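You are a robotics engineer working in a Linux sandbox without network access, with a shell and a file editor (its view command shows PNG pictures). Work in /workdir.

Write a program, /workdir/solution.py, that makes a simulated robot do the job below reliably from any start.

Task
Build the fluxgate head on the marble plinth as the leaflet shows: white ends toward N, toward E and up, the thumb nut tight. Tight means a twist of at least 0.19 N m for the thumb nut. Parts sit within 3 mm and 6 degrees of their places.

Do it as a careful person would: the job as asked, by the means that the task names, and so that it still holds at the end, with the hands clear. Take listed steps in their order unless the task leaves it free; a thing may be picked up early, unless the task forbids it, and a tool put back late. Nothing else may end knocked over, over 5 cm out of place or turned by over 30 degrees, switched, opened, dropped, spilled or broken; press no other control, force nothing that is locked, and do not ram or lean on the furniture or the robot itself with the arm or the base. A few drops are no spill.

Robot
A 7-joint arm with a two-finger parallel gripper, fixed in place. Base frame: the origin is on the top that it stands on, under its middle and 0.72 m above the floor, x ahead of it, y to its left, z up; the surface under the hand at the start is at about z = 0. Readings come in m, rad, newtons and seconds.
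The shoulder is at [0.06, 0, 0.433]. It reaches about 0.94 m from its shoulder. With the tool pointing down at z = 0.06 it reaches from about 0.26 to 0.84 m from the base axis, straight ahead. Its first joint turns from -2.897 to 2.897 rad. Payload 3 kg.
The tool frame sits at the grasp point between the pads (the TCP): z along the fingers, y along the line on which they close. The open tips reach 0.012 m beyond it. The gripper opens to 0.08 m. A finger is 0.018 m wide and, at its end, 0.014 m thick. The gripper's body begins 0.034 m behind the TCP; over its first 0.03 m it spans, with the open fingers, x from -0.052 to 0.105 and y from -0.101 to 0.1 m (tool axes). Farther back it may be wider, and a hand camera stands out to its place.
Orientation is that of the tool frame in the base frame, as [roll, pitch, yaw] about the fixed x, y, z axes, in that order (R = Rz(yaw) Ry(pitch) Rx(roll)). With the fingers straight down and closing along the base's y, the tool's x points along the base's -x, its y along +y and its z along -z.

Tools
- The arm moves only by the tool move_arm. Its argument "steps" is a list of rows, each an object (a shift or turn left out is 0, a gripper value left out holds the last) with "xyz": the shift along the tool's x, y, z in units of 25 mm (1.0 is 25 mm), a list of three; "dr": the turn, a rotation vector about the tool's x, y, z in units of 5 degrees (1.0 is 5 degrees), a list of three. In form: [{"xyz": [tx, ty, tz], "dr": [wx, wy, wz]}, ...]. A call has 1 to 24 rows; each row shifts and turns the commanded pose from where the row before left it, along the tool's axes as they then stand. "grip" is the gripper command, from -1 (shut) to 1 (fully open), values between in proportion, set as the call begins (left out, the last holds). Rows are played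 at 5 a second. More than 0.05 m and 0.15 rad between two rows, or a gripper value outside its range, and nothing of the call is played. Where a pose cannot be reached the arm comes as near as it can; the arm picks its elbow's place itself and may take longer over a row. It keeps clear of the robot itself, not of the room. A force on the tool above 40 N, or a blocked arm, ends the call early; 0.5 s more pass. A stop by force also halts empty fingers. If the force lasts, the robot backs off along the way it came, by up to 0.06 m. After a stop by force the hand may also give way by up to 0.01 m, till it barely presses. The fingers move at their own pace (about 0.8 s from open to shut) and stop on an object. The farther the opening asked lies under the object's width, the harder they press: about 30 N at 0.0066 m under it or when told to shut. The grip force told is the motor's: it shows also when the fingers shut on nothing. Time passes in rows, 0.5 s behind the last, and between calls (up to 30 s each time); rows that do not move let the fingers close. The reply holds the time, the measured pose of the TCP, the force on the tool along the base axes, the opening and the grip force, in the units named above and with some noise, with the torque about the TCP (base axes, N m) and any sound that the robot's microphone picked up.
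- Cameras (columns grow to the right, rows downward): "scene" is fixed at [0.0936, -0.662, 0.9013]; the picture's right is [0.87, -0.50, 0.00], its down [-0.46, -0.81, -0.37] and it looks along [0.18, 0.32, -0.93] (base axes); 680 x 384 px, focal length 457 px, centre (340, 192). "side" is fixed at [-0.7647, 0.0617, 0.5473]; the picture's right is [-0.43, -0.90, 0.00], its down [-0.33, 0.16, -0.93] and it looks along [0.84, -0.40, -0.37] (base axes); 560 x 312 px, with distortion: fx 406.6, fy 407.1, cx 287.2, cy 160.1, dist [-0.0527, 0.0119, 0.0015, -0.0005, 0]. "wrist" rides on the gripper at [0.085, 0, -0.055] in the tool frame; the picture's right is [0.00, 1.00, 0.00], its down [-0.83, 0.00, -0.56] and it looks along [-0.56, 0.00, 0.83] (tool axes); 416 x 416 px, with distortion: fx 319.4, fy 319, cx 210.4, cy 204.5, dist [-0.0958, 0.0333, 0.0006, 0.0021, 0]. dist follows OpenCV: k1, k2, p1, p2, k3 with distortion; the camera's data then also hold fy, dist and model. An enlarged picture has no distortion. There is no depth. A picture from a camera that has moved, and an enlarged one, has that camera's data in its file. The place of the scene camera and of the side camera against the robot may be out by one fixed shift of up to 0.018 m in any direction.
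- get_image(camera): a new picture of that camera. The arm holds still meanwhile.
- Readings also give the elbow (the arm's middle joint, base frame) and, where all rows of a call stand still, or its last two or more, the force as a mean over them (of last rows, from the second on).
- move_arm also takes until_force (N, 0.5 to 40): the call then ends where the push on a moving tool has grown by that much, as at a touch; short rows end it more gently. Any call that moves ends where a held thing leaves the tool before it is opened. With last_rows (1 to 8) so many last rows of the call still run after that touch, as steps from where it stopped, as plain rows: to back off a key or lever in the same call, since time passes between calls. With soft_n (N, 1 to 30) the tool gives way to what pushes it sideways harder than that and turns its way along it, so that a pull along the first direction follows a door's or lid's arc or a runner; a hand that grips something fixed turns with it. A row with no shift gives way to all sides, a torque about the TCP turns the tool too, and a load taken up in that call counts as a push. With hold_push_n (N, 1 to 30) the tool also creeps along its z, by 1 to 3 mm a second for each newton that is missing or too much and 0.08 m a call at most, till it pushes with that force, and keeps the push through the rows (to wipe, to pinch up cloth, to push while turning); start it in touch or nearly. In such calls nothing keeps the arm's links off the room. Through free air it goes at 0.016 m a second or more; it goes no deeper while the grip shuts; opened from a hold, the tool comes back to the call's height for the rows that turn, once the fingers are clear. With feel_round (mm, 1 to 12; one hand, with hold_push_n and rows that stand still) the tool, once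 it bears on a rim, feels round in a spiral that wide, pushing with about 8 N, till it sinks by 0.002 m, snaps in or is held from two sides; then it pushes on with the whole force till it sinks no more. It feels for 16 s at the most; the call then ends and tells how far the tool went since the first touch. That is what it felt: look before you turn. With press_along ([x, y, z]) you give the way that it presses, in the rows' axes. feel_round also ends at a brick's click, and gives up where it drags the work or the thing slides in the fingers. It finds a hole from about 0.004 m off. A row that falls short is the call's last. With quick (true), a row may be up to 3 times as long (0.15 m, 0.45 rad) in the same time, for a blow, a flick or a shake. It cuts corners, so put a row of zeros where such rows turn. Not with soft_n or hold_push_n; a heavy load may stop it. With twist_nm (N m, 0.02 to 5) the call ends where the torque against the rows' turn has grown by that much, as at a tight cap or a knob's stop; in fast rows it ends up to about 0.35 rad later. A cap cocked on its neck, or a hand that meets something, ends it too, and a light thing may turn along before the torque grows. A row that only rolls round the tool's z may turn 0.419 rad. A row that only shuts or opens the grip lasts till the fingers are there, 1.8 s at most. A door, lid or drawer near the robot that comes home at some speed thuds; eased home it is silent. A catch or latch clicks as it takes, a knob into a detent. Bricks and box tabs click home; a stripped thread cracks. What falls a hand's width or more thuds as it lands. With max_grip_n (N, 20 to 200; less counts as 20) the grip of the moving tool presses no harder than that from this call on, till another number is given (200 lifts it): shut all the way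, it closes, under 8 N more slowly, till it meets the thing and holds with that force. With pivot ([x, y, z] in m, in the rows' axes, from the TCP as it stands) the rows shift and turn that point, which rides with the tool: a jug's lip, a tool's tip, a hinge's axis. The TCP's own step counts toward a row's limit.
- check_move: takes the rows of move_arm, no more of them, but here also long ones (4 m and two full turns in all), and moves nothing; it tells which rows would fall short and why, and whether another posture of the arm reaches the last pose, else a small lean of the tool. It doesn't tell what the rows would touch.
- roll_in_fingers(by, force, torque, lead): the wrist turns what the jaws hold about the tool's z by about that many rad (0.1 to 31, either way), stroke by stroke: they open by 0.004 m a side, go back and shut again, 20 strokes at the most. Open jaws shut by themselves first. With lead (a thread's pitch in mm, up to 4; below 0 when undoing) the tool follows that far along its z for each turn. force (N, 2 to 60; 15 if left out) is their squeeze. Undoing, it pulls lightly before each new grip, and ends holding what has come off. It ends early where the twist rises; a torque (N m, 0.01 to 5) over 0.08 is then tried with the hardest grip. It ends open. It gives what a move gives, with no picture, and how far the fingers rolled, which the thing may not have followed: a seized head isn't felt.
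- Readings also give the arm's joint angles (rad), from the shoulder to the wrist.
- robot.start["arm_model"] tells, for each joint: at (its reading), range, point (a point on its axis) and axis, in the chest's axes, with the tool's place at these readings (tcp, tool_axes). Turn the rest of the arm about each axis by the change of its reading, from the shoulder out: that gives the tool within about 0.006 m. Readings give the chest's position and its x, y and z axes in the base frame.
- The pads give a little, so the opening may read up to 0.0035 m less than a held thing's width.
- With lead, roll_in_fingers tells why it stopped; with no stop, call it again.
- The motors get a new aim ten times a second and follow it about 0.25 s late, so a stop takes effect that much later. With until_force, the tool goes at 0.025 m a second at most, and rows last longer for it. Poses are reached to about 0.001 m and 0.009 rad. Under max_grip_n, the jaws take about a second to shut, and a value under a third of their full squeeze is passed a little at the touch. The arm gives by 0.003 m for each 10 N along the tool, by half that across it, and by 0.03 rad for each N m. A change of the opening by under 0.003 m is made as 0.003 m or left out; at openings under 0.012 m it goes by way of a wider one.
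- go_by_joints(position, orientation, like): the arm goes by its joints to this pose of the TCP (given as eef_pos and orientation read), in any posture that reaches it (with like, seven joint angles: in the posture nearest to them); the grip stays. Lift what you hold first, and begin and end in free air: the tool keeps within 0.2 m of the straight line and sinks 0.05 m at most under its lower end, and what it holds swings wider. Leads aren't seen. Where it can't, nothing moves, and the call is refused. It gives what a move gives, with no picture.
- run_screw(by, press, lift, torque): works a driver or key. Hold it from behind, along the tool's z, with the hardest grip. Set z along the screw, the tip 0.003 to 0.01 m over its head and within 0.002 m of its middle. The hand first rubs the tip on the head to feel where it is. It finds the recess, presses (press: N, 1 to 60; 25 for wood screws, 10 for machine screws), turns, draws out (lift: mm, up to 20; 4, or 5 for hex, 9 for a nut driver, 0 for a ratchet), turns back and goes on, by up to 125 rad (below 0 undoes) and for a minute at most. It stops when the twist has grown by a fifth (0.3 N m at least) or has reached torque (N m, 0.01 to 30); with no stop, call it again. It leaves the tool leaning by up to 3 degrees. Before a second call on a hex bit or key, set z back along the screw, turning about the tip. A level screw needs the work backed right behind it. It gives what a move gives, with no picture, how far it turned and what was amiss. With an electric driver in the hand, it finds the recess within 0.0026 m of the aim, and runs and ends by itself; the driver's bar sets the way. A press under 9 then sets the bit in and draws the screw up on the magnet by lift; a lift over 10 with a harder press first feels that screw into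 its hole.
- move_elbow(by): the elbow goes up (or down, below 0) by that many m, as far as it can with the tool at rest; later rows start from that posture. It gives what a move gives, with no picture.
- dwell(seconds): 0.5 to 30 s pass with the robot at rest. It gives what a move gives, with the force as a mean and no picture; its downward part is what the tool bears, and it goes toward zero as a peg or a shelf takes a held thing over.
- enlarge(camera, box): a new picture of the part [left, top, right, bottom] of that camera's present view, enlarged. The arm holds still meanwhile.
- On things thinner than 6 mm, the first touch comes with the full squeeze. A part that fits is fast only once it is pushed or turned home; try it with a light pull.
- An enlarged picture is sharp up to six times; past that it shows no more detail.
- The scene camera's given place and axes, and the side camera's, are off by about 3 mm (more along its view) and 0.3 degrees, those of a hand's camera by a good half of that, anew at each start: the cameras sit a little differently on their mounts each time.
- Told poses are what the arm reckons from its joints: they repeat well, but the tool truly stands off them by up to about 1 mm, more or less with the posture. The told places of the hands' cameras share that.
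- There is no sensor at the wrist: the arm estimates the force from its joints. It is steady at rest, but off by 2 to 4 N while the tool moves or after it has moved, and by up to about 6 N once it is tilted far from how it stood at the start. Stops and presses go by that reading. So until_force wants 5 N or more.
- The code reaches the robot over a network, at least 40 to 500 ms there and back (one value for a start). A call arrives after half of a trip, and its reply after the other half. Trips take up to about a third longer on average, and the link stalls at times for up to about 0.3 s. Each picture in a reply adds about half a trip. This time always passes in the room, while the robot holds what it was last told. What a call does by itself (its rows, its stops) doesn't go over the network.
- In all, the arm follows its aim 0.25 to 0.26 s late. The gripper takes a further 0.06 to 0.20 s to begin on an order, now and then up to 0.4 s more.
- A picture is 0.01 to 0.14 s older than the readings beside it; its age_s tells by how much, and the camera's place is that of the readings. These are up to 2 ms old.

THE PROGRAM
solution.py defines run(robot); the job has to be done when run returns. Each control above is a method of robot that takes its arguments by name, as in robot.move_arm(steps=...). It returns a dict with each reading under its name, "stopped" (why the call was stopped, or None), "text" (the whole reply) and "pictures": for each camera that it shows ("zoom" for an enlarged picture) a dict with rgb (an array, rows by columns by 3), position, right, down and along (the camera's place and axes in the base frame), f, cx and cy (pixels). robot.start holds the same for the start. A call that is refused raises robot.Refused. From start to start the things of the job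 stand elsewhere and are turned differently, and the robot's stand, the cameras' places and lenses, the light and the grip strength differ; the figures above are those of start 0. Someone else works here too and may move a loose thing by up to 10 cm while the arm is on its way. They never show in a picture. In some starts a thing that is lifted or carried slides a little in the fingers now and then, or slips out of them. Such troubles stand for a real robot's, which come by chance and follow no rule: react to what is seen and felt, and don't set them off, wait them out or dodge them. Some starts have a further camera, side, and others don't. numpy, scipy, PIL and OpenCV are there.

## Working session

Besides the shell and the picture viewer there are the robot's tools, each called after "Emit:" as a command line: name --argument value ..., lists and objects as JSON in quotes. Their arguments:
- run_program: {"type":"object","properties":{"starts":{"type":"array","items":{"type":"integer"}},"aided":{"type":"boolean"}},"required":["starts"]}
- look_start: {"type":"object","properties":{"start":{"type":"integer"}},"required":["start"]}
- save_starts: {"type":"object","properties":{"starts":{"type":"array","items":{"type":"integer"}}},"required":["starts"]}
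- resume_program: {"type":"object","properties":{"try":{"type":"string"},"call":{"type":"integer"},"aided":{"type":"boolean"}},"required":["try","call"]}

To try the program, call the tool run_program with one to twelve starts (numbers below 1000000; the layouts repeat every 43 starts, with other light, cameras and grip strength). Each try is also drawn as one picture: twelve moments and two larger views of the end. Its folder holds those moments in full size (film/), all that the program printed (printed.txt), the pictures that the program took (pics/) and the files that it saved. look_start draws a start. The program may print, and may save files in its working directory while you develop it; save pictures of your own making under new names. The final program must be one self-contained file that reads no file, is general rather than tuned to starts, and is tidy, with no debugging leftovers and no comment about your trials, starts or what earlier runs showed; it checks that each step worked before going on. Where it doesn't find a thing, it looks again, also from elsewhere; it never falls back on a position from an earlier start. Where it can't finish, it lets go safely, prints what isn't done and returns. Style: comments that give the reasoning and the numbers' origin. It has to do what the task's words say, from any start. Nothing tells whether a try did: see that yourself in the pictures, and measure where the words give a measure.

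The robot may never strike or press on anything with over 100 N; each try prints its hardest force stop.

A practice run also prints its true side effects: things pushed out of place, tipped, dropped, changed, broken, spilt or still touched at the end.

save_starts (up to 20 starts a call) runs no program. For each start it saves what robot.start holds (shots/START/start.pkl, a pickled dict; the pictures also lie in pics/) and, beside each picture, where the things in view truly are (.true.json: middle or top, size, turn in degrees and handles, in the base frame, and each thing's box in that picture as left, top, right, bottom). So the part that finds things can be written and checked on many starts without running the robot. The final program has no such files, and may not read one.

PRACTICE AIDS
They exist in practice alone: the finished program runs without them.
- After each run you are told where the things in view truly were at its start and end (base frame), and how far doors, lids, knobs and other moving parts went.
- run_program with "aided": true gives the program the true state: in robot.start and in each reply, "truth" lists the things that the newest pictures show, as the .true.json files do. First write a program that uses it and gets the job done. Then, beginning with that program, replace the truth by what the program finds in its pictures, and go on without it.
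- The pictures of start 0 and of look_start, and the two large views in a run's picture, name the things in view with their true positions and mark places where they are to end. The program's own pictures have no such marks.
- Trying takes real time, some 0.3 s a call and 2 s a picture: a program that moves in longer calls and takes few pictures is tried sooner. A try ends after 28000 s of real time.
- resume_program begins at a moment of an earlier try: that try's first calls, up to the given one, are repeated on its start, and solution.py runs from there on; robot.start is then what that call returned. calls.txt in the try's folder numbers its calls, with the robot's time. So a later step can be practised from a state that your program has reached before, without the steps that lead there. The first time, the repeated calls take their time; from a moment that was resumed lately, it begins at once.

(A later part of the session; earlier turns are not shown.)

View /workdir/runs/047_start146/film.png

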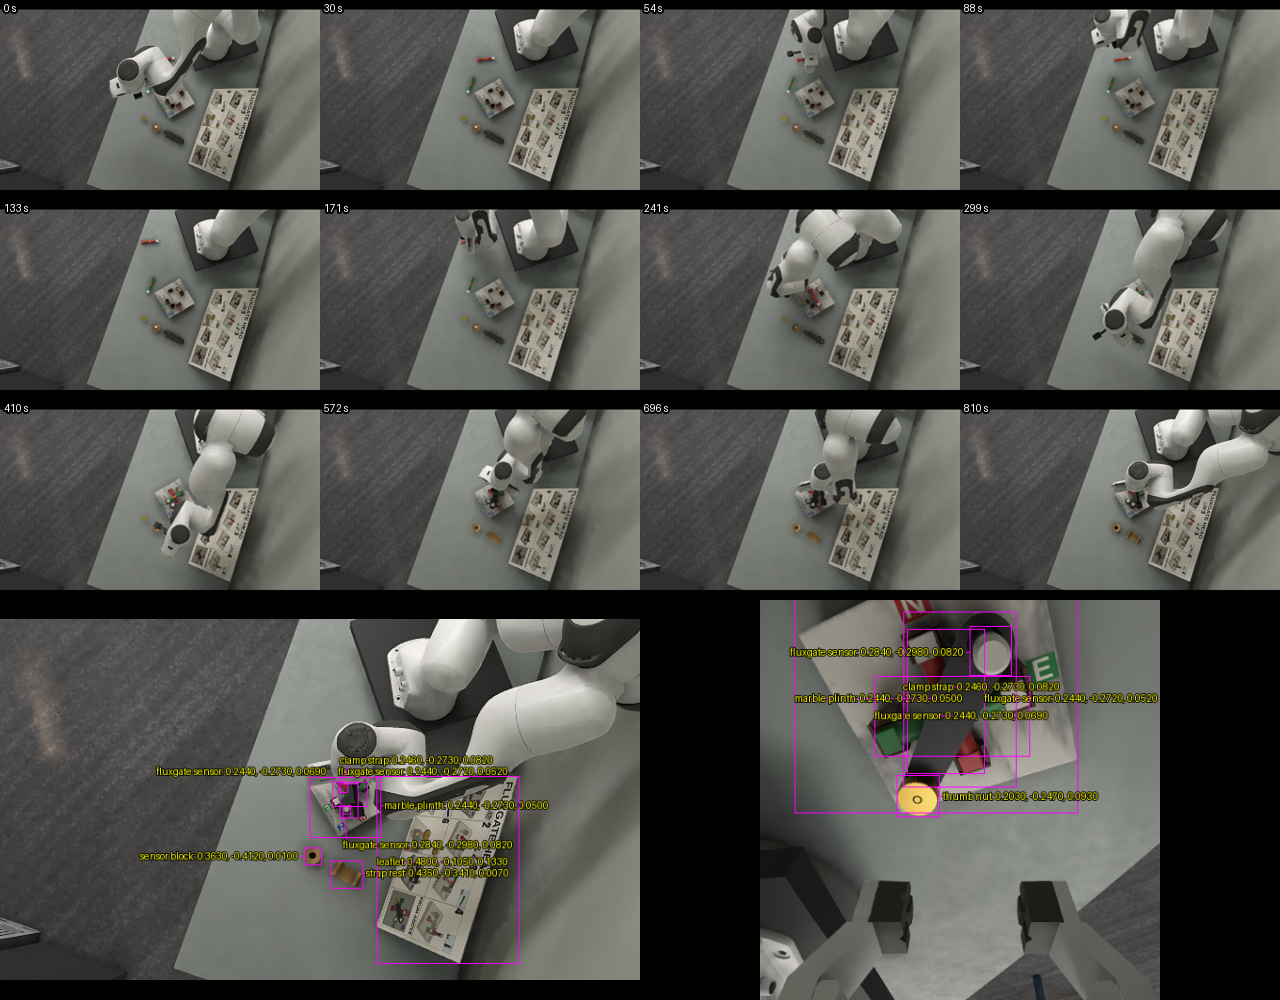

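```bash
cd /workdir && cat build.sh && wc -l src/*.py && cat src/e_job.py
```

```text
#!/bin/sh
# build.sh [dev files...]: concatenates the sources into solution.py
cd /workdir && cat src/*.py "$@" > solution.py && python -c "import solution"
  383 src/a_shapes.py
  248 src/b_vision.py
  161 src/c_arm.py
  322 src/d_plan.py
  641 src/e_job.py
 1755 total


# ---------------------------------------------------------------- the job

# What to look for: a shape, its pose over the table and the part's pose on it. At first the
# blue sensor stands in its block, and the strap lies on its rest. A fallen nut may lie on its disc.
FLIP = frame(0.017 * UP, (np.pi, 0, 0))     # turns the nut over about the middle of its disc
SIGNS = {name: [(PARTS[name], lie, SAME) for lie in lies] for name, lies in LIES.items()}
SIGNS['blue sensor'].insert(0, (BLOCK, SAME, frame(0.005 * UP)))
SIGNS['clamp strap'].insert(0, (PARTS['clamp strap'], frame(0.014 * UP), SAME))
SIGNS['thumb nut'].append((PARTS['thumb nut'], frame(-0.004 * UP), FLIP))
HOLDERS = {'blue sensor': 'block', 'clamp strap': 'rest'}

# More plays for a fit. The pads leave a part free only along their faces.
IN_HAND = (3 * MM, 0.4 * MM, 2 * MM, 0.015, 0.06, 0.015)
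IN_SEAT = (3 * MM,) * 3 + (0.06,) * 3
ANYHOW = (0.02,) * 3 + (0.3,) * 3
# Shares of an outline that lie on edges. A wrong pose can still have one whole side in place,
# which is half of it; glints and shadows may cost the true pose a fifth.
CLEAR, SURE = 0.6, 0.8
TIGHT = 0.19        # N m, as the task asks
TWIST = 0.3         # N m: what the nut gets if the grip allows, for a turning wrist reads only to about 0.1 N m


def holder(name, pose):
    """The place of the holder that a part's pose speaks for, if any."""
    if name == 'blue sensor' and pose[2, 2] > 0.98 and abs(pose[2, 3] - 0.005) < 0.0025:
        return {'block': flat(*pose[:2, 3], 0)}
    if name == 'clamp strap' and pose[2, 2] > 0.995 and abs(pose[2, 3] - 0.014) < 0.003:
        return {'rest': flat(*pose[:2, 3], yaw_of(pose)) @ frame((0.002, 0, 0))}
    return {}


def top_up(name, pose):
    """A bar is the same after a quarter roll, the strap after half a roll: of these poses, the most upright."""
    middle = PARTS[name].middle
    rolls = all_round(1 if name in ROUND else 2 if name == 'clamp strap' else 4)
    return max((pose @ frame(middle, (roll, 0, 0)) @ frame(-middle) for roll in rolls), key=lambda same: same[2, 2])


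def tumbles(name):
    """How a part may lie after a fall: the turns that its marks can tell apart, and those that only its outline can."""
    def tilts(*degrees):
        return [frame(turn=(0, tilt * DEG, 0)) for tilt in degrees]

    if name == 'thumb nut':
        turns, variants = headings([0]), [*tilts(0, 180), *headings(all_round(6), *tilts(35, 90))]
    elif name == 'blue sensor':
        turns, variants = headings(all_round(48), *tilts(*range(0, 151, 10))), [SAME]
    else:
        turns = headings(all_round(48), *tilts(*range(-50, 51, 10)))
        variants = headings(all_round(2 if name == 'clamp strap' else 1),
                            *[frame(turn=(roll * DEG, 0, 0)) for roll in (0, 25, -25, 50, -50)])
    return turns, [frame(PARTS[name].middle) @ variant @ frame(-PARTS[name].middle) for variant in variants]


class Eye:
    """The hand's camera."""

    def __init__(self, arm):
        self.arm = arm
        self.wide = View(arm.robot.start['pictures']['wrist'])
        self.place = inv(arm.pose) @ self.wide.told
        self.mount = SAME

    def view(self, points=None, margin=0.01):
        """A picture without distortion: the whole view, or the part of it round some points."""
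        size = self.wide.size
        low, side = np.zeros(2), size
        if points is not None:
            camera = self.arm.pose @ self.place
            pixels = self.wide.project(points, camera)
            pad = margin * self.wide.f / norm(points.mean(0) - camera[:3, 3])
            side = np.clip(np.ptp(pixels, axis=0).max() + 2 * pad, size / 5, size)
            low = np.clip((pixels.min(0) + pixels.max(0) - side) / 2, 0, size - side)
        reply = self.arm.robot.enlarge(camera='wrist', box=[int(n) for n in (*low, *(low + side))])
        return View(reply['pictures']['zoom'], self.mount, [(hand_shape(self.arm.opening), self.arm.pose)])

    def facing(self, point, distance, yaw, pitch=0.0):
        """The tool's pose that has a point in the middle of the picture."""
        tool = pointing_down(yaw, pitch)
        return frame(point - apply(tool @ self.place, distance * UP)) @ tool


class Job:
    def __init__(self, robot):
        self.robot = robot
        self.arm = Arm(robot)
        self.eye = Eye(self.arm)
        self.places = {'table': SAME, 'stand': SAME}
        self.planner = Planner(self.arm, self.places)
        self.scene_mount = SAME
        self.load = None
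        self.seated = []        # the parts that are in their seats
        self.falls = {}         # where the hand was when it lost a part
        self.barred = []        # grips that did not work: the tool's pose, and by what turn another has to differ

    # ------------------------------------------------------------ getting about

    def travel(self, way, opening=None, name=None):
        """Takes the hand to the outer end of a way."""
        goal, opening = way[-1], opening or self.arm.opening
        if near(self.arm.pose, goal, 0.03, 0.2):
            return self.arm.move(goal)
        up, over, posture = self.planner.route(way, opening, name, self.load)
        if not near(self.arm.pose, up, 0.005):
            self.arm.move(up)
        if np.abs(over - posture).max() > 0.02:
            self.arm.swing(over)
        self.arm.swing(posture, goal)

    def look_at(self, point, distance, yaws, pitch=0.0):
        """Takes the hand's camera over a point, at the first of the tool's yaws that can be had. Tells if one could.

        Where the arm would be stretched or folded, the hand leans to keep the point in sight.
        """
        def off(pose):
            return max(norm((self.planner.aloft(pose, TRAVEL) - pose)[:2, 3]), 0.03)

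        axis = apply(flat(0, 0, self.arm.chain.bearing(point)), (0, DEG, 0))
        for yaw in yaws:
            pose = min((frame(point, axis * lean) @ frame(-point) @ self.eye.facing(point, distance, yaw, pitch)
                        for lean in (0, -10, 10, -20, -30)), key=off)
            try:
                self.travel([self.planner.aloft(pose, TRAVEL)])
            except Setback:
                continue
            self.arm.rest()
            return True
        return False

    def circle(self, point):
        """Pictures of a point from three sides, as far as the arm gets there."""
        for turns in ((180, 160, 200), (80, 100, 60, 120), (280, 260, 240)):
            if self.look_at(point, 0.23, self.arm.chain.bearing(point) + np.array(turns) * DEG):
                yield self.eye.view()

    def overviews(self, scene=True):
        """Pictures of the whole work: the scene camera's, then the hand's from several sides."""
        def toward(turn):
            return flat(*self.arm.chain.shoulder[:2], max(bearing + turn * DEG, -150 * DEG))

        camera = View(self.robot.start['pictures']['scene']).pose
        bearing = self.arm.chain.bearing(self.places['plinth'][:3, 3] if 'plinth' in self.places
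                                         else camera[:3, 3] - camera[:3, 2] * camera[2, 3] / camera[2, 2])
        if scene:
            # The arm steps aside to the right, over open floor; wall and leaflet are to the left.
            self.travel([toward(-80) @ frame((0.42, 0, 0.34)) @ pointing_down(np.pi)])
            yield View(self.robot.get_image(camera='scene')['pictures']['scene'], self.scene_mount)
        for turn, radius in itertools.product((0, -30, 25), (0.4, 0.65, 0.25)):
            if self.look_at(apply(toward(turn), (radius, 0, 0)), 0.42,
                            [yaw_of(toward(turn)) + (np.pi if radius > 0.3 else np.pi / 2)], 15 * DEG):
                yield self.eye.view()

    def outlooks(self, point):
        """Pictures toward the back of the table, from high over a point."""
        for pitch, turn in itertools.product((-15, -3), (90, 120, 60, 150)):
            yaw = self.arm.chain.bearing(point) + turn * DEG
            if self.look_at(apply(flat(*point[:2], yaw), (0.33, 0, 0.1)), 0.55, [yaw + np.pi], pitch * DEG):
                yield self.eye.view()

    # ------------------------------------------------------------ seeing

    def others(self, *but):
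        """What may hide a thing or stand behind it."""
        things = self.planner.things('table', 'wall', *but)
        if self.load and self.load.name not in but:
            things.append((PARTS[self.load.name], self.arm.pose @ self.load.held))
        return things

    def survey(self):
        """Finds the plinth and the leaflet, calibrates the cameras, and notes where the parts seem to be."""
        self.spot_plinth(View(self.robot.start['pictures']['scene']))
        scene, rough = self.overlook()
        glance = self.find_leaflet(scene)
        for _ in range(4):
            views, before = self.calibrate(), rough
            plinth = self.places['plinth']
            scene, rough = self.overlook()
            if views and near(before, rough, 8 * MM):       # else someone has moved it meanwhile
                break
        else:
            raise Stuck('the plinth could not be measured')
        # The scene camera is off by as much as the plinth is in its picture.
        shift = frame((plinth[:3, 3] - rough[:3, 3]) * (1, 1, 0))
        scene.pose = shift @ scene.pose
        if not scene.hand:
            self.scene_mount = inv(scene.told) @ scene.pose
        self.places['plinth'] = plinth
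        views += [scene, glance] if glance.hand else [scene]
        leaflet = (SAME if glance.hand else shift) @ self.places['leaflet']
        leaflet = fit(views, LEAFLET, leaflet, self.others('leaflet'), reaches=(12, 8, 5))[0]
        self.places.update(leaflet=leaflet, wall=leaflet)
        for view in itertools.chain([scene], self.overviews(scene=False)):
            self.spot_parts(view)
            if all(name in self.places for name in PARTS):
                break

    def overlook(self):
        """A picture that shows the plinth, and the plinth's place in it."""
        for view in self.overviews():
            if self.spot_plinth(view):
                return view, self.places['plinth']
        raise Stuck('the plinth was not found')

    def find_leaflet(self, overview):
        """Notes the leaflet, which the arm has to keep clear of. Gives the picture that shows it best."""
        plinth, turns = self.places['plinth'][:3, 3], headings(all_round(120))
        best = 0.7, None        # a match that is off by one of its panels still has many marks in place
        for view in itertools.chain([overview], self.outlooks(plinth)):
            for score, pose in search([view], LEAFLET.marks, turns, plinth, 0.55, [(STAND, SAME)], 0.008):
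                if score > best[0] and apply(inv(pose), plinth)[1] < -0.15:      # it faces the plinth
                    best = score, view
                    self.places.update(leaflet=pose, wall=pose)
            if best[0] > 0.82:
                break
        if best[1] is None:
            raise Stuck('the leaflet was not found')
        return best[1]

    def spot_plinth(self, view, known=False):
        """Seeks the plinth in a picture, and tells whether it is there.

        Once known it is sought only near its old heading, for half of it looks much the same after a quarter turn.
        """
        marks, yaws, others = PLINTH.marks, all_round(72), self.others('plinth', *self.seated)
        if known:
            yaws = yaw_of(self.places['plinth']) + np.arange(-40, 41, 4) * DEG
        for name in self.seated[-1:]:       # the topmost part's marks, for those that the parts cover
            marks = [(look, apply(SEATS[name], points)) for look, points in PARTS[name].marks] + marks[-4:]
        for score, guess in search([view], marks, headings(yaws), self.arm.chain.shoulder, 0.8, others)[:2]:
            on_it = [(PARTS[name], guess @ SEATS[name]) for name in self.seated]
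            pose, share, _ = fit([view], PLINTH, guess, others + on_it, reaches=(6, 4, 3, 2, 1.5))
            if share > CLEAR and (known or score > 0.55):
                self.put_plinth(pose)
                return True
        return False

    def spot_parts(self, view):
        """Notes the loose parts that an overview shows beyond doubt, with nearly all of their marks in place."""
        for name in PARTS:
            if name not in self.seated:
                for score, pose in self.candidates(name, view, self.places['plinth'][:3, 3], 0.5)[:1]:
                    if score > 0.85:
                        self.put(name, pose)

    def calibrate(self):
        """The plinth seen from three sides gives both its place and the camera's true mount. Gives the pictures."""
        views = list(self.circle(apply(self.places['plinth'], 0.05 * UP)))
        if len(views) < 2 or not self.spot_plinth(views[0], known=True):
            return []
        level = flat(*self.places['plinth'][:2, 3], yaw_of(self.places['plinth']))
        plinth, share, mount = fit(views, PLINTH, level, reaches=(5, 3, 2, 1.2, 0.8), mount=SAME)
        if share < CLEAR:
            return []
        self.places['plinth'], self.eye.mount = plinth, mount
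        return views

    def sight_plinth(self, views):
        """Measures the plinth anew; if it is not where it was, finds it again."""
        old = self.places['plinth']
        pose, share, _ = fit(views, PLINTH, flat(*old[:2, 3], yaw_of(old)), self.others('plinth'))
        if share < CLEAR:
            for view in itertools.chain(views[:1], self.overviews(scene=not self.load)):
                if self.spot_plinth(view, known=True):
                    break
            raise Setback('the plinth was not where it had been')
        self.put_plinth(pose)

    def put_plinth(self, pose):
        """Notes the plinth's place; what is already on it goes along."""
        self.places['plinth'] = pose
        self.places.update({name: pose @ SEATS[name] for name in self.seated})

    def put(self, name, pose):
        pose = top_up(name, pose)
        self.places.update({name: pose, **holder(name, pose)})

    def candidates(self, name, view, around, reach):
        """(likeness, pose) of what may be the part in a picture, the likeliest first."""
        others, found = self.others(name, HOLDERS.get(name)), []
        for rank, (shape, lie, offset) in enumerate(SIGNS[name]):
            yaws = all_round(1 if shape is BLOCK else 12 if upright(name, lie) else 72)
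            found += [(score - 0.03 * rank, pose @ offset)
                      for score, pose in search([view], shape.marks, headings(yaws, lie), around, reach, others)[:2]]
        return sorted(found, key=lambda candidate: -candidate[0])

    def match(self, name, views, guesses, play):
< truncated lines 299-353 >
...here it fell, and the plinth."""
        for _ in range(3):
            tried = []
            for view in self.overviews():
                self.spot_plinth(view, known=True)
                self.spot_parts(view)
                plinth = apply(self.places['plinth'], 0.04 * UP)
                clues = [(0.85, self.falls.get(name, plinth)), (0.7, plinth)]
                clues += [(score, apply(pose, PARTS[name].middle))
                          for score, pose in self.candidates(name, view, plinth, 0.55)[:2]]
                for score, point in sorted(clues, key=lambda clue: -clue[0]):
                    if score > 0.6 and all(norm(point - old) > 0.06 for old in tried):
                        tried.append(point)
                        if self.examine(name, point):
                            return True
        raise Stuck(f'the {name} is nowhere to be seen')

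    def sight_load(self, views):
        """Measures how the part sits in the fingers, where it may have slid or swung."""
        name, tool = self.load.name, self.arm.pose
        shape = PARTS[name]
        pose, share, _ = fit(views, shape, tool @ self.load.held, self.others(name), IN_HAND, tool)
        guesses = [pose @ FLIP] if name == 'thumb nut' else []
        if share < SURE:
            slides = np.array([tool @ frame((x * MM, 0, z * MM), (0, swing * DEG, 0)) @ self.load.held
                               for x, z, swing in box(range(-30, 31, 3), range(-6, 13, 3), range(-60, 61, 5))])
            guesses.append(slides[likeness(views[0], shape.marks, slides).argmax()])
        for guess in guesses:
            other, better, _ = fit(views, shape, guess, self.others(name), IN_HAND, tool)
            if better > share + 0.08:
                pose, share = other, better
        if share < CLEAR * 0.8:
            raise Misgrip(f'the {name} does not sit square in the fingers')
        self.load = self.load._replace(held=inv(tool) @ pose)

    def seems_home(self, name):
        """Whether a part lies in its seat. One camera tells a distance along its sight only half as well."""
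        shape = PARTS[name]
        views = [self.eye.view(), self.eye.view(apply(self.places[name], shape.corners))]
        self.sight_plinth(views)
        seat = self.places[name]
        pose, share, _ = fit(views, shape, seat, self.others(name), IN_SEAT)
        self.places[name] = pose
        middle = apply(seat, shape.middle)
        off, sight = apply(pose, shape.middle) - middle, (middle - views[0].eye) / norm(middle - views[0].eye)
        axis = 2 if name in ROUND else 0
        return (share > CLEAR and norm(off - sight * (off @ sight) / 2) < 2.5 * MM
                and angle(pose[:3, axis], seat[:3, axis]) < 5 * DEG)

    def confirm(self, name):
        """Looks at a part that was put in, in doubt from other sides too. Tells whether it counts as seated."""
        self.seated.append(name)
        self.put_plinth(self.places['plinth'])
        self.arm.rest()
        heading = yaw_of(self.arm.pose)
        for turn in (0, 90, -90):
            middle = apply(self.places['plinth'] @ SEATS[name], PARTS[name].middle)
            if turn == 0 or self.look_at(middle, 0.2, heading + (turn + np.array([0, 30, -30])) * DEG):
                with suppress(Setback):
                    if self.seems_home(name):
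                        return True
        self.seated.remove(name)
        return False

    # ------------------------------------------------------------ handling

    def reach(self, name):
        """Takes the hand over a part and gives a grip on it, chosen by what the hand's camera sees there."""
        seen = False
        for _ in range(12):
            grip = self.planner.choose(name, self.barred) if name in self.places else None
            if grip is None:
                seen = self.draw_out(name) if seen else self.find(name)
                continue
            way = self.planner.approach(grip.tool)
            if not near(self.arm.pose, way[2], 0.03, 0.2) or not seen:
                self.travel(way, grip.opening, name)
            if not seen:
                seen = self.sight(name)
            elif self.arm.can_follow(way[1], way[0], *self.planner.lift(grip.tool)[1:]):
                return grip
            else:
                self.barred.append((grip.tool, 4 * DEG))
        raise Setback(f'the hand cannot get at the {name}')

    def draw_out(self, name):
        """Draws a part that the fingers cannot get round into the open. Tells whether it is seen there."""
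        self.barred.clear()
        tool, shift = self.planner.drag(name)
        point = apply(self.places[name], PARTS[name].middle) + shift
        self.arm.open_to(0)
        self.travel(self.planner.approach(raised(tool, 0.004)), name=name)
        self.arm.creep(raised(tool, 0.007))
        if self.arm.feel(raised(tool, -0.005), force=6.0):
            self.arm.play([frame(shift) @ self.arm.pose], 3 * MM, hold_push_n=7)
        self.arm.move(*self.planner.approach(self.arm.pose)[1:], step=0.012)
        return self.examine(name, point)

    def close_in(self, name, grip):
        """Takes the open fingers down round a part. It is measured once more on the way, for it may have been moved."""
        before = self.places[name]
        self.arm.open_to(grip.opening)
        self.arm.creep(backed(grip.tool, POISE))
        if not self.sight(name) or not near(before, self.places[name], 5 * MM):
            raise Setback(f'the {name} has moved')
        tool = frame((self.places[name][:3, 3] - before[:3, 3]) * (1, 1, 0)) @ grip.tool
        self.arm.creep(backed(tool, POISE - 0.004))
        self.arm.play([backed(tool, POISE - 0.007), tool], 3 * MM, until_force=8.0)
        if not near(self.arm.pose, tool, 2.5 * MM):
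            raise Setback(f'the fingers met something on the way to the {name}')
        return tool

    def pick(self, name):
        grip = self.reach(name)
        noted = self.places[name]
        try:
            tool = self.close_in(name, grip)
            self.arm.open_to(0)
            if not self.holds(grip.width):
                self.arm.open_to(grip.opening)
                raise Setback(f'the fingers did not close on the {name}')
        except Setback:
            # All is to be looked over again. If the part was as noted, the grip and its like are to blame.
            self.barred.append((grip.tool, (30 if near(self.places.pop(name, SAME), noted, 5 * MM) else 4) * DEG))
            _, poise, hover = self.planner.approach(grip.tool)
            self.arm.move(*([poise, hover] if self.arm.pose[2, 3] < poise[2, 3] else [hover]))
            raise
        # The pads centre the part along y; along x and z it lies off by as much as the hand did.
        held = frame((inv(self.arm.pose) @ tool)[:3, 3] * (1, 0, 1)) @ grip.held
        if name in ROUND:       # its marks toward the camera
            held = held @ flat(0, 0, np.arctan2(*-apply(inv(held), self.eye.place[:3, 3])[1::-1]))
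        self.load = Load(name, grip.width, held)
        del self.places[name]
        _, clear, hover = self.planner.lift(tool)
        self.arm.creep(clear)
        self.arm.move(hover, step=0.012)
        self.arm.rest()
        self.sight_load([self.eye.view(apply(self.arm.pose @ self.load.held, PARTS[name].corners), 0.02)])

    def holds(self, width):
        return -4.5 * MM < self.arm.opening - width < 3 * MM        # the pads give by up to 3.5 mm

    def release(self):
        name, width, held = self.load
        self.places[name] = self.arm.pose @ held
        self.arm.open_to(width + 0.005)
        self.load = None
        self.arm.move(*self.planner.entrance(self.arm.pose, name)[1:], step=0.012)

    def set_aside(self):
        """Lays the load on the table, as a rule to take it again in a better grip."""
        tool, name = self.planner.layby(self.load), self.load.name
        self.travel(self.planner.entrance(tool, name), self.load.width, name)
        self.arm.feel(raised(tool, ENTRY[name]), raised(tool, -0.004), force=6.0)
        self.release()
        if all(angle(self.places[name][2, :3], lie[2, :3]) > 10 * DEG for lie in LIES[name]):     # it tips or rolls
            self.examine(name, apply(self.places[name], PARTS[name].middle))

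    def aim(self, tool):
        """Measures the load and the plinth in the same pictures, and corrects the tool's berth by that."""
        name, _, held = self.load
        spot = inv(self.places['plinth']) @ tool @ held
        self.arm.rest()
        corners = np.vstack([apply(pose @ held, PARTS[name].corners) for pose in (self.arm.pose, tool)])
        views = [self.eye.view(), self.eye.view(corners)]
        self.sight_load(views)
        self.sight_plinth(views)
        aimed = self.places['plinth'] @ spot @ inv(self.load.held)
        if not near(aimed, tool, 4 * MM, 4 * DEG):
            raise Setback(f'the {name} has slid in the fingers, or the plinth has shifted')
        return aimed

    def seat(self, tool):
        """Brings the load into its seat, with the tool in the given berth; the nut only onto its thread."""
        name = self.load.name
        self.travel(self.planner.entrance(tool, name), self.load.width, name)
        tool = self.aim(tool)
        self.arm.creep(raised(tool, ENTRY[name] + 0.03), raised(tool, ENTRY[name] + 0.004))
        tool = self.aim(tool)
        self.arm.creep(raised(tool, ENTRY[name]))
        if not (self.thread(tool) if name == 'thumb nut' else self.lower(tool)):
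            self.arm.move(raised(tool, ENTRY[name]), step=0.005)
            raise Setback(f'the {name} did not go in')

    def lower(self, tool):
        """Lowers the load till it bears, and tells whether that is at the berth.

        A part that has missed its seat stays at least 4 mm higher. There the robot feels
        for the opening; the strap passes two in a row, the blue sensor and the stud.
        """
        def height():
            return self.arm.pose[2, 3] - tool[2, 3]

        for _ in range(2):
            self.arm.feel(raised(tool, height() - 0.002), raised(tool, -0.004))
            rim = height()
            if rim < 2.5 * MM or not self.holds(self.load.width):
                break
            self.arm.feel_round()
            if height() > rim - 2 * MM:
                break
            tool = raised(self.arm.pose, -height())
        return height() < 2.5 * MM and self.holds(self.load.width)

    def thread(self, tool):
        """Slides the nut down to the thread and turns it on under a light push, till it stands a light pull."""
        if not self.lower(raised(tool, THREAD)):
            return False
        self.arm.play([self.arm.pose @ flat(0, 0, FIRST_TURN)], 0.025, hold_push_n=5, max_grip_n=SQUEEZE)
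        height = self.arm.pose[2, 3]
        self.arm.feel(raised(self.arm.pose, 0.005), force=5.0)
        return self.arm.pose[2, 3] - height < 3 * MM and self.holds(self.load.width)

    def tighten(self):
        """Runs the threaded nut down, and tells whether it then stands the twist asked for."""
        # The pads are long enough to be set low, with 2 mm left for following the thread in one call.
        spot = self.arm.pose[:3, 3] - (THREAD - 2 * MM) * UP
        left, self.load = 2 * np.pi * THREAD / PITCH - FIRST_TURN, None
        for _ in range(12):
            left -= self.arm.roll(np.clip(left + 2, 3, 13), TWIST)      # a call has time for 15 rad
            # The strokes shift the hand a little, and may leave the wrist at its limit.
            back = max(self.arm.joints[6] + 1 - self.arm.chain.limits[6, 1], 0)
            self.arm.open_to(0.04)
            self.arm.play([frame(spot) @ pointing_down(yaw_of(self.arm.pose) + back)], 2 * MM)
            # The knurl has 12 facets, and the pads bite best as they leave one. Ten nudges
            # of 3 degrees try all of a facet; two of them have to meet the twist.
            if left < np.pi and sorted(self.arm.nudge(3 * DEG) for _ in range(10))[-2] >= TIGHT:
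                return True
        return False

    # ------------------------------------------------------------ the steps

    def take_stock(self):
        """After a setback: notes whether the load is gone, and then takes the fingers up."""
        self.arm.rest()
        if self.load and not self.holds(self.load.width):
            self.falls[self.load.name] = self.arm.pose[:3, 3] * (1, 1, 0) + 0.03 * UP
            self.load = None
            self.arm.play([raised(self.arm.pose, 0.03)], 0.01)

    def install(self, name):
        """Puts a part in, going back a step for whatever does not work. The nut is only started on its thread."""
        troubles = 0        # with the present grip
        for _ in range(16):
            try:
                if not self.load:
                    troubles = 0
                    self.pick(name)
                berths = self.planner.seatings(self.load) if troubles < 3 else []
                if not berths:
                    self.set_aside()
                    continue
                self.seat(berths[0][1])
                if name == 'thumb nut':
                    return
                self.release()
                if self.confirm(name):
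                    return
                print(f'Once more: the {name} is not in its seat.')
            except (Setback, self.robot.Refused) as setback:
                print(f'Once more: {setback}.')
                troubles += 3 if isinstance(setback, Misgrip) else 1
                self.take_stock()
        raise Stuck(f'the {name} could not be put in')

    def build(self):
        self.survey()
        for name in PARTS:
            self.install(name)
        if not self.tighten():
            raise Stuck('the thumb nut did not come tight')
        self.arm.move(*self.planner.entrance(self.arm.pose, 'thumb nut')[1:], step=0.012)
        if not self.confirm('thumb nut'):
            raise Stuck('the thumb nut is not seen at its place')

    def withdraw(self):
        """Lets go of what is still held, and takes the hand well clear."""
        self.take_stock()
        if self.load:
            with suppress(Setback):
                self.set_aside()
            self.take_stock()
        if self.load:       # it is set down on whatever is under it
            self.arm.feel(raised(self.arm.pose, -self.arm.pose[2, 3]), force=6.0)
        if self.arm.reply['finger_force'] > 5:
            self.arm.open_to(self.arm.opening + 0.012)
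        self.arm.play([raised(self.arm.pose, 0.03), self.planner.aloft(self.arm.pose, TRAVEL + 0.04)], 0.015)


def run(robot):
    job = Job(robot)
    try:
        job.build()
    except Exception as reason:     # whatever it is, the hand has to let go and get clear
        print(f'Stopped: {reason}.')
    with suppress(Stuck, robot.Refused):
        job.withdraw()
    missing = [name for name in PARTS if name not in job.seated]
    print(f'Not done: {", ".join(missing)}.' if missing else 'The head is built and the thumb nut is tight.')
```

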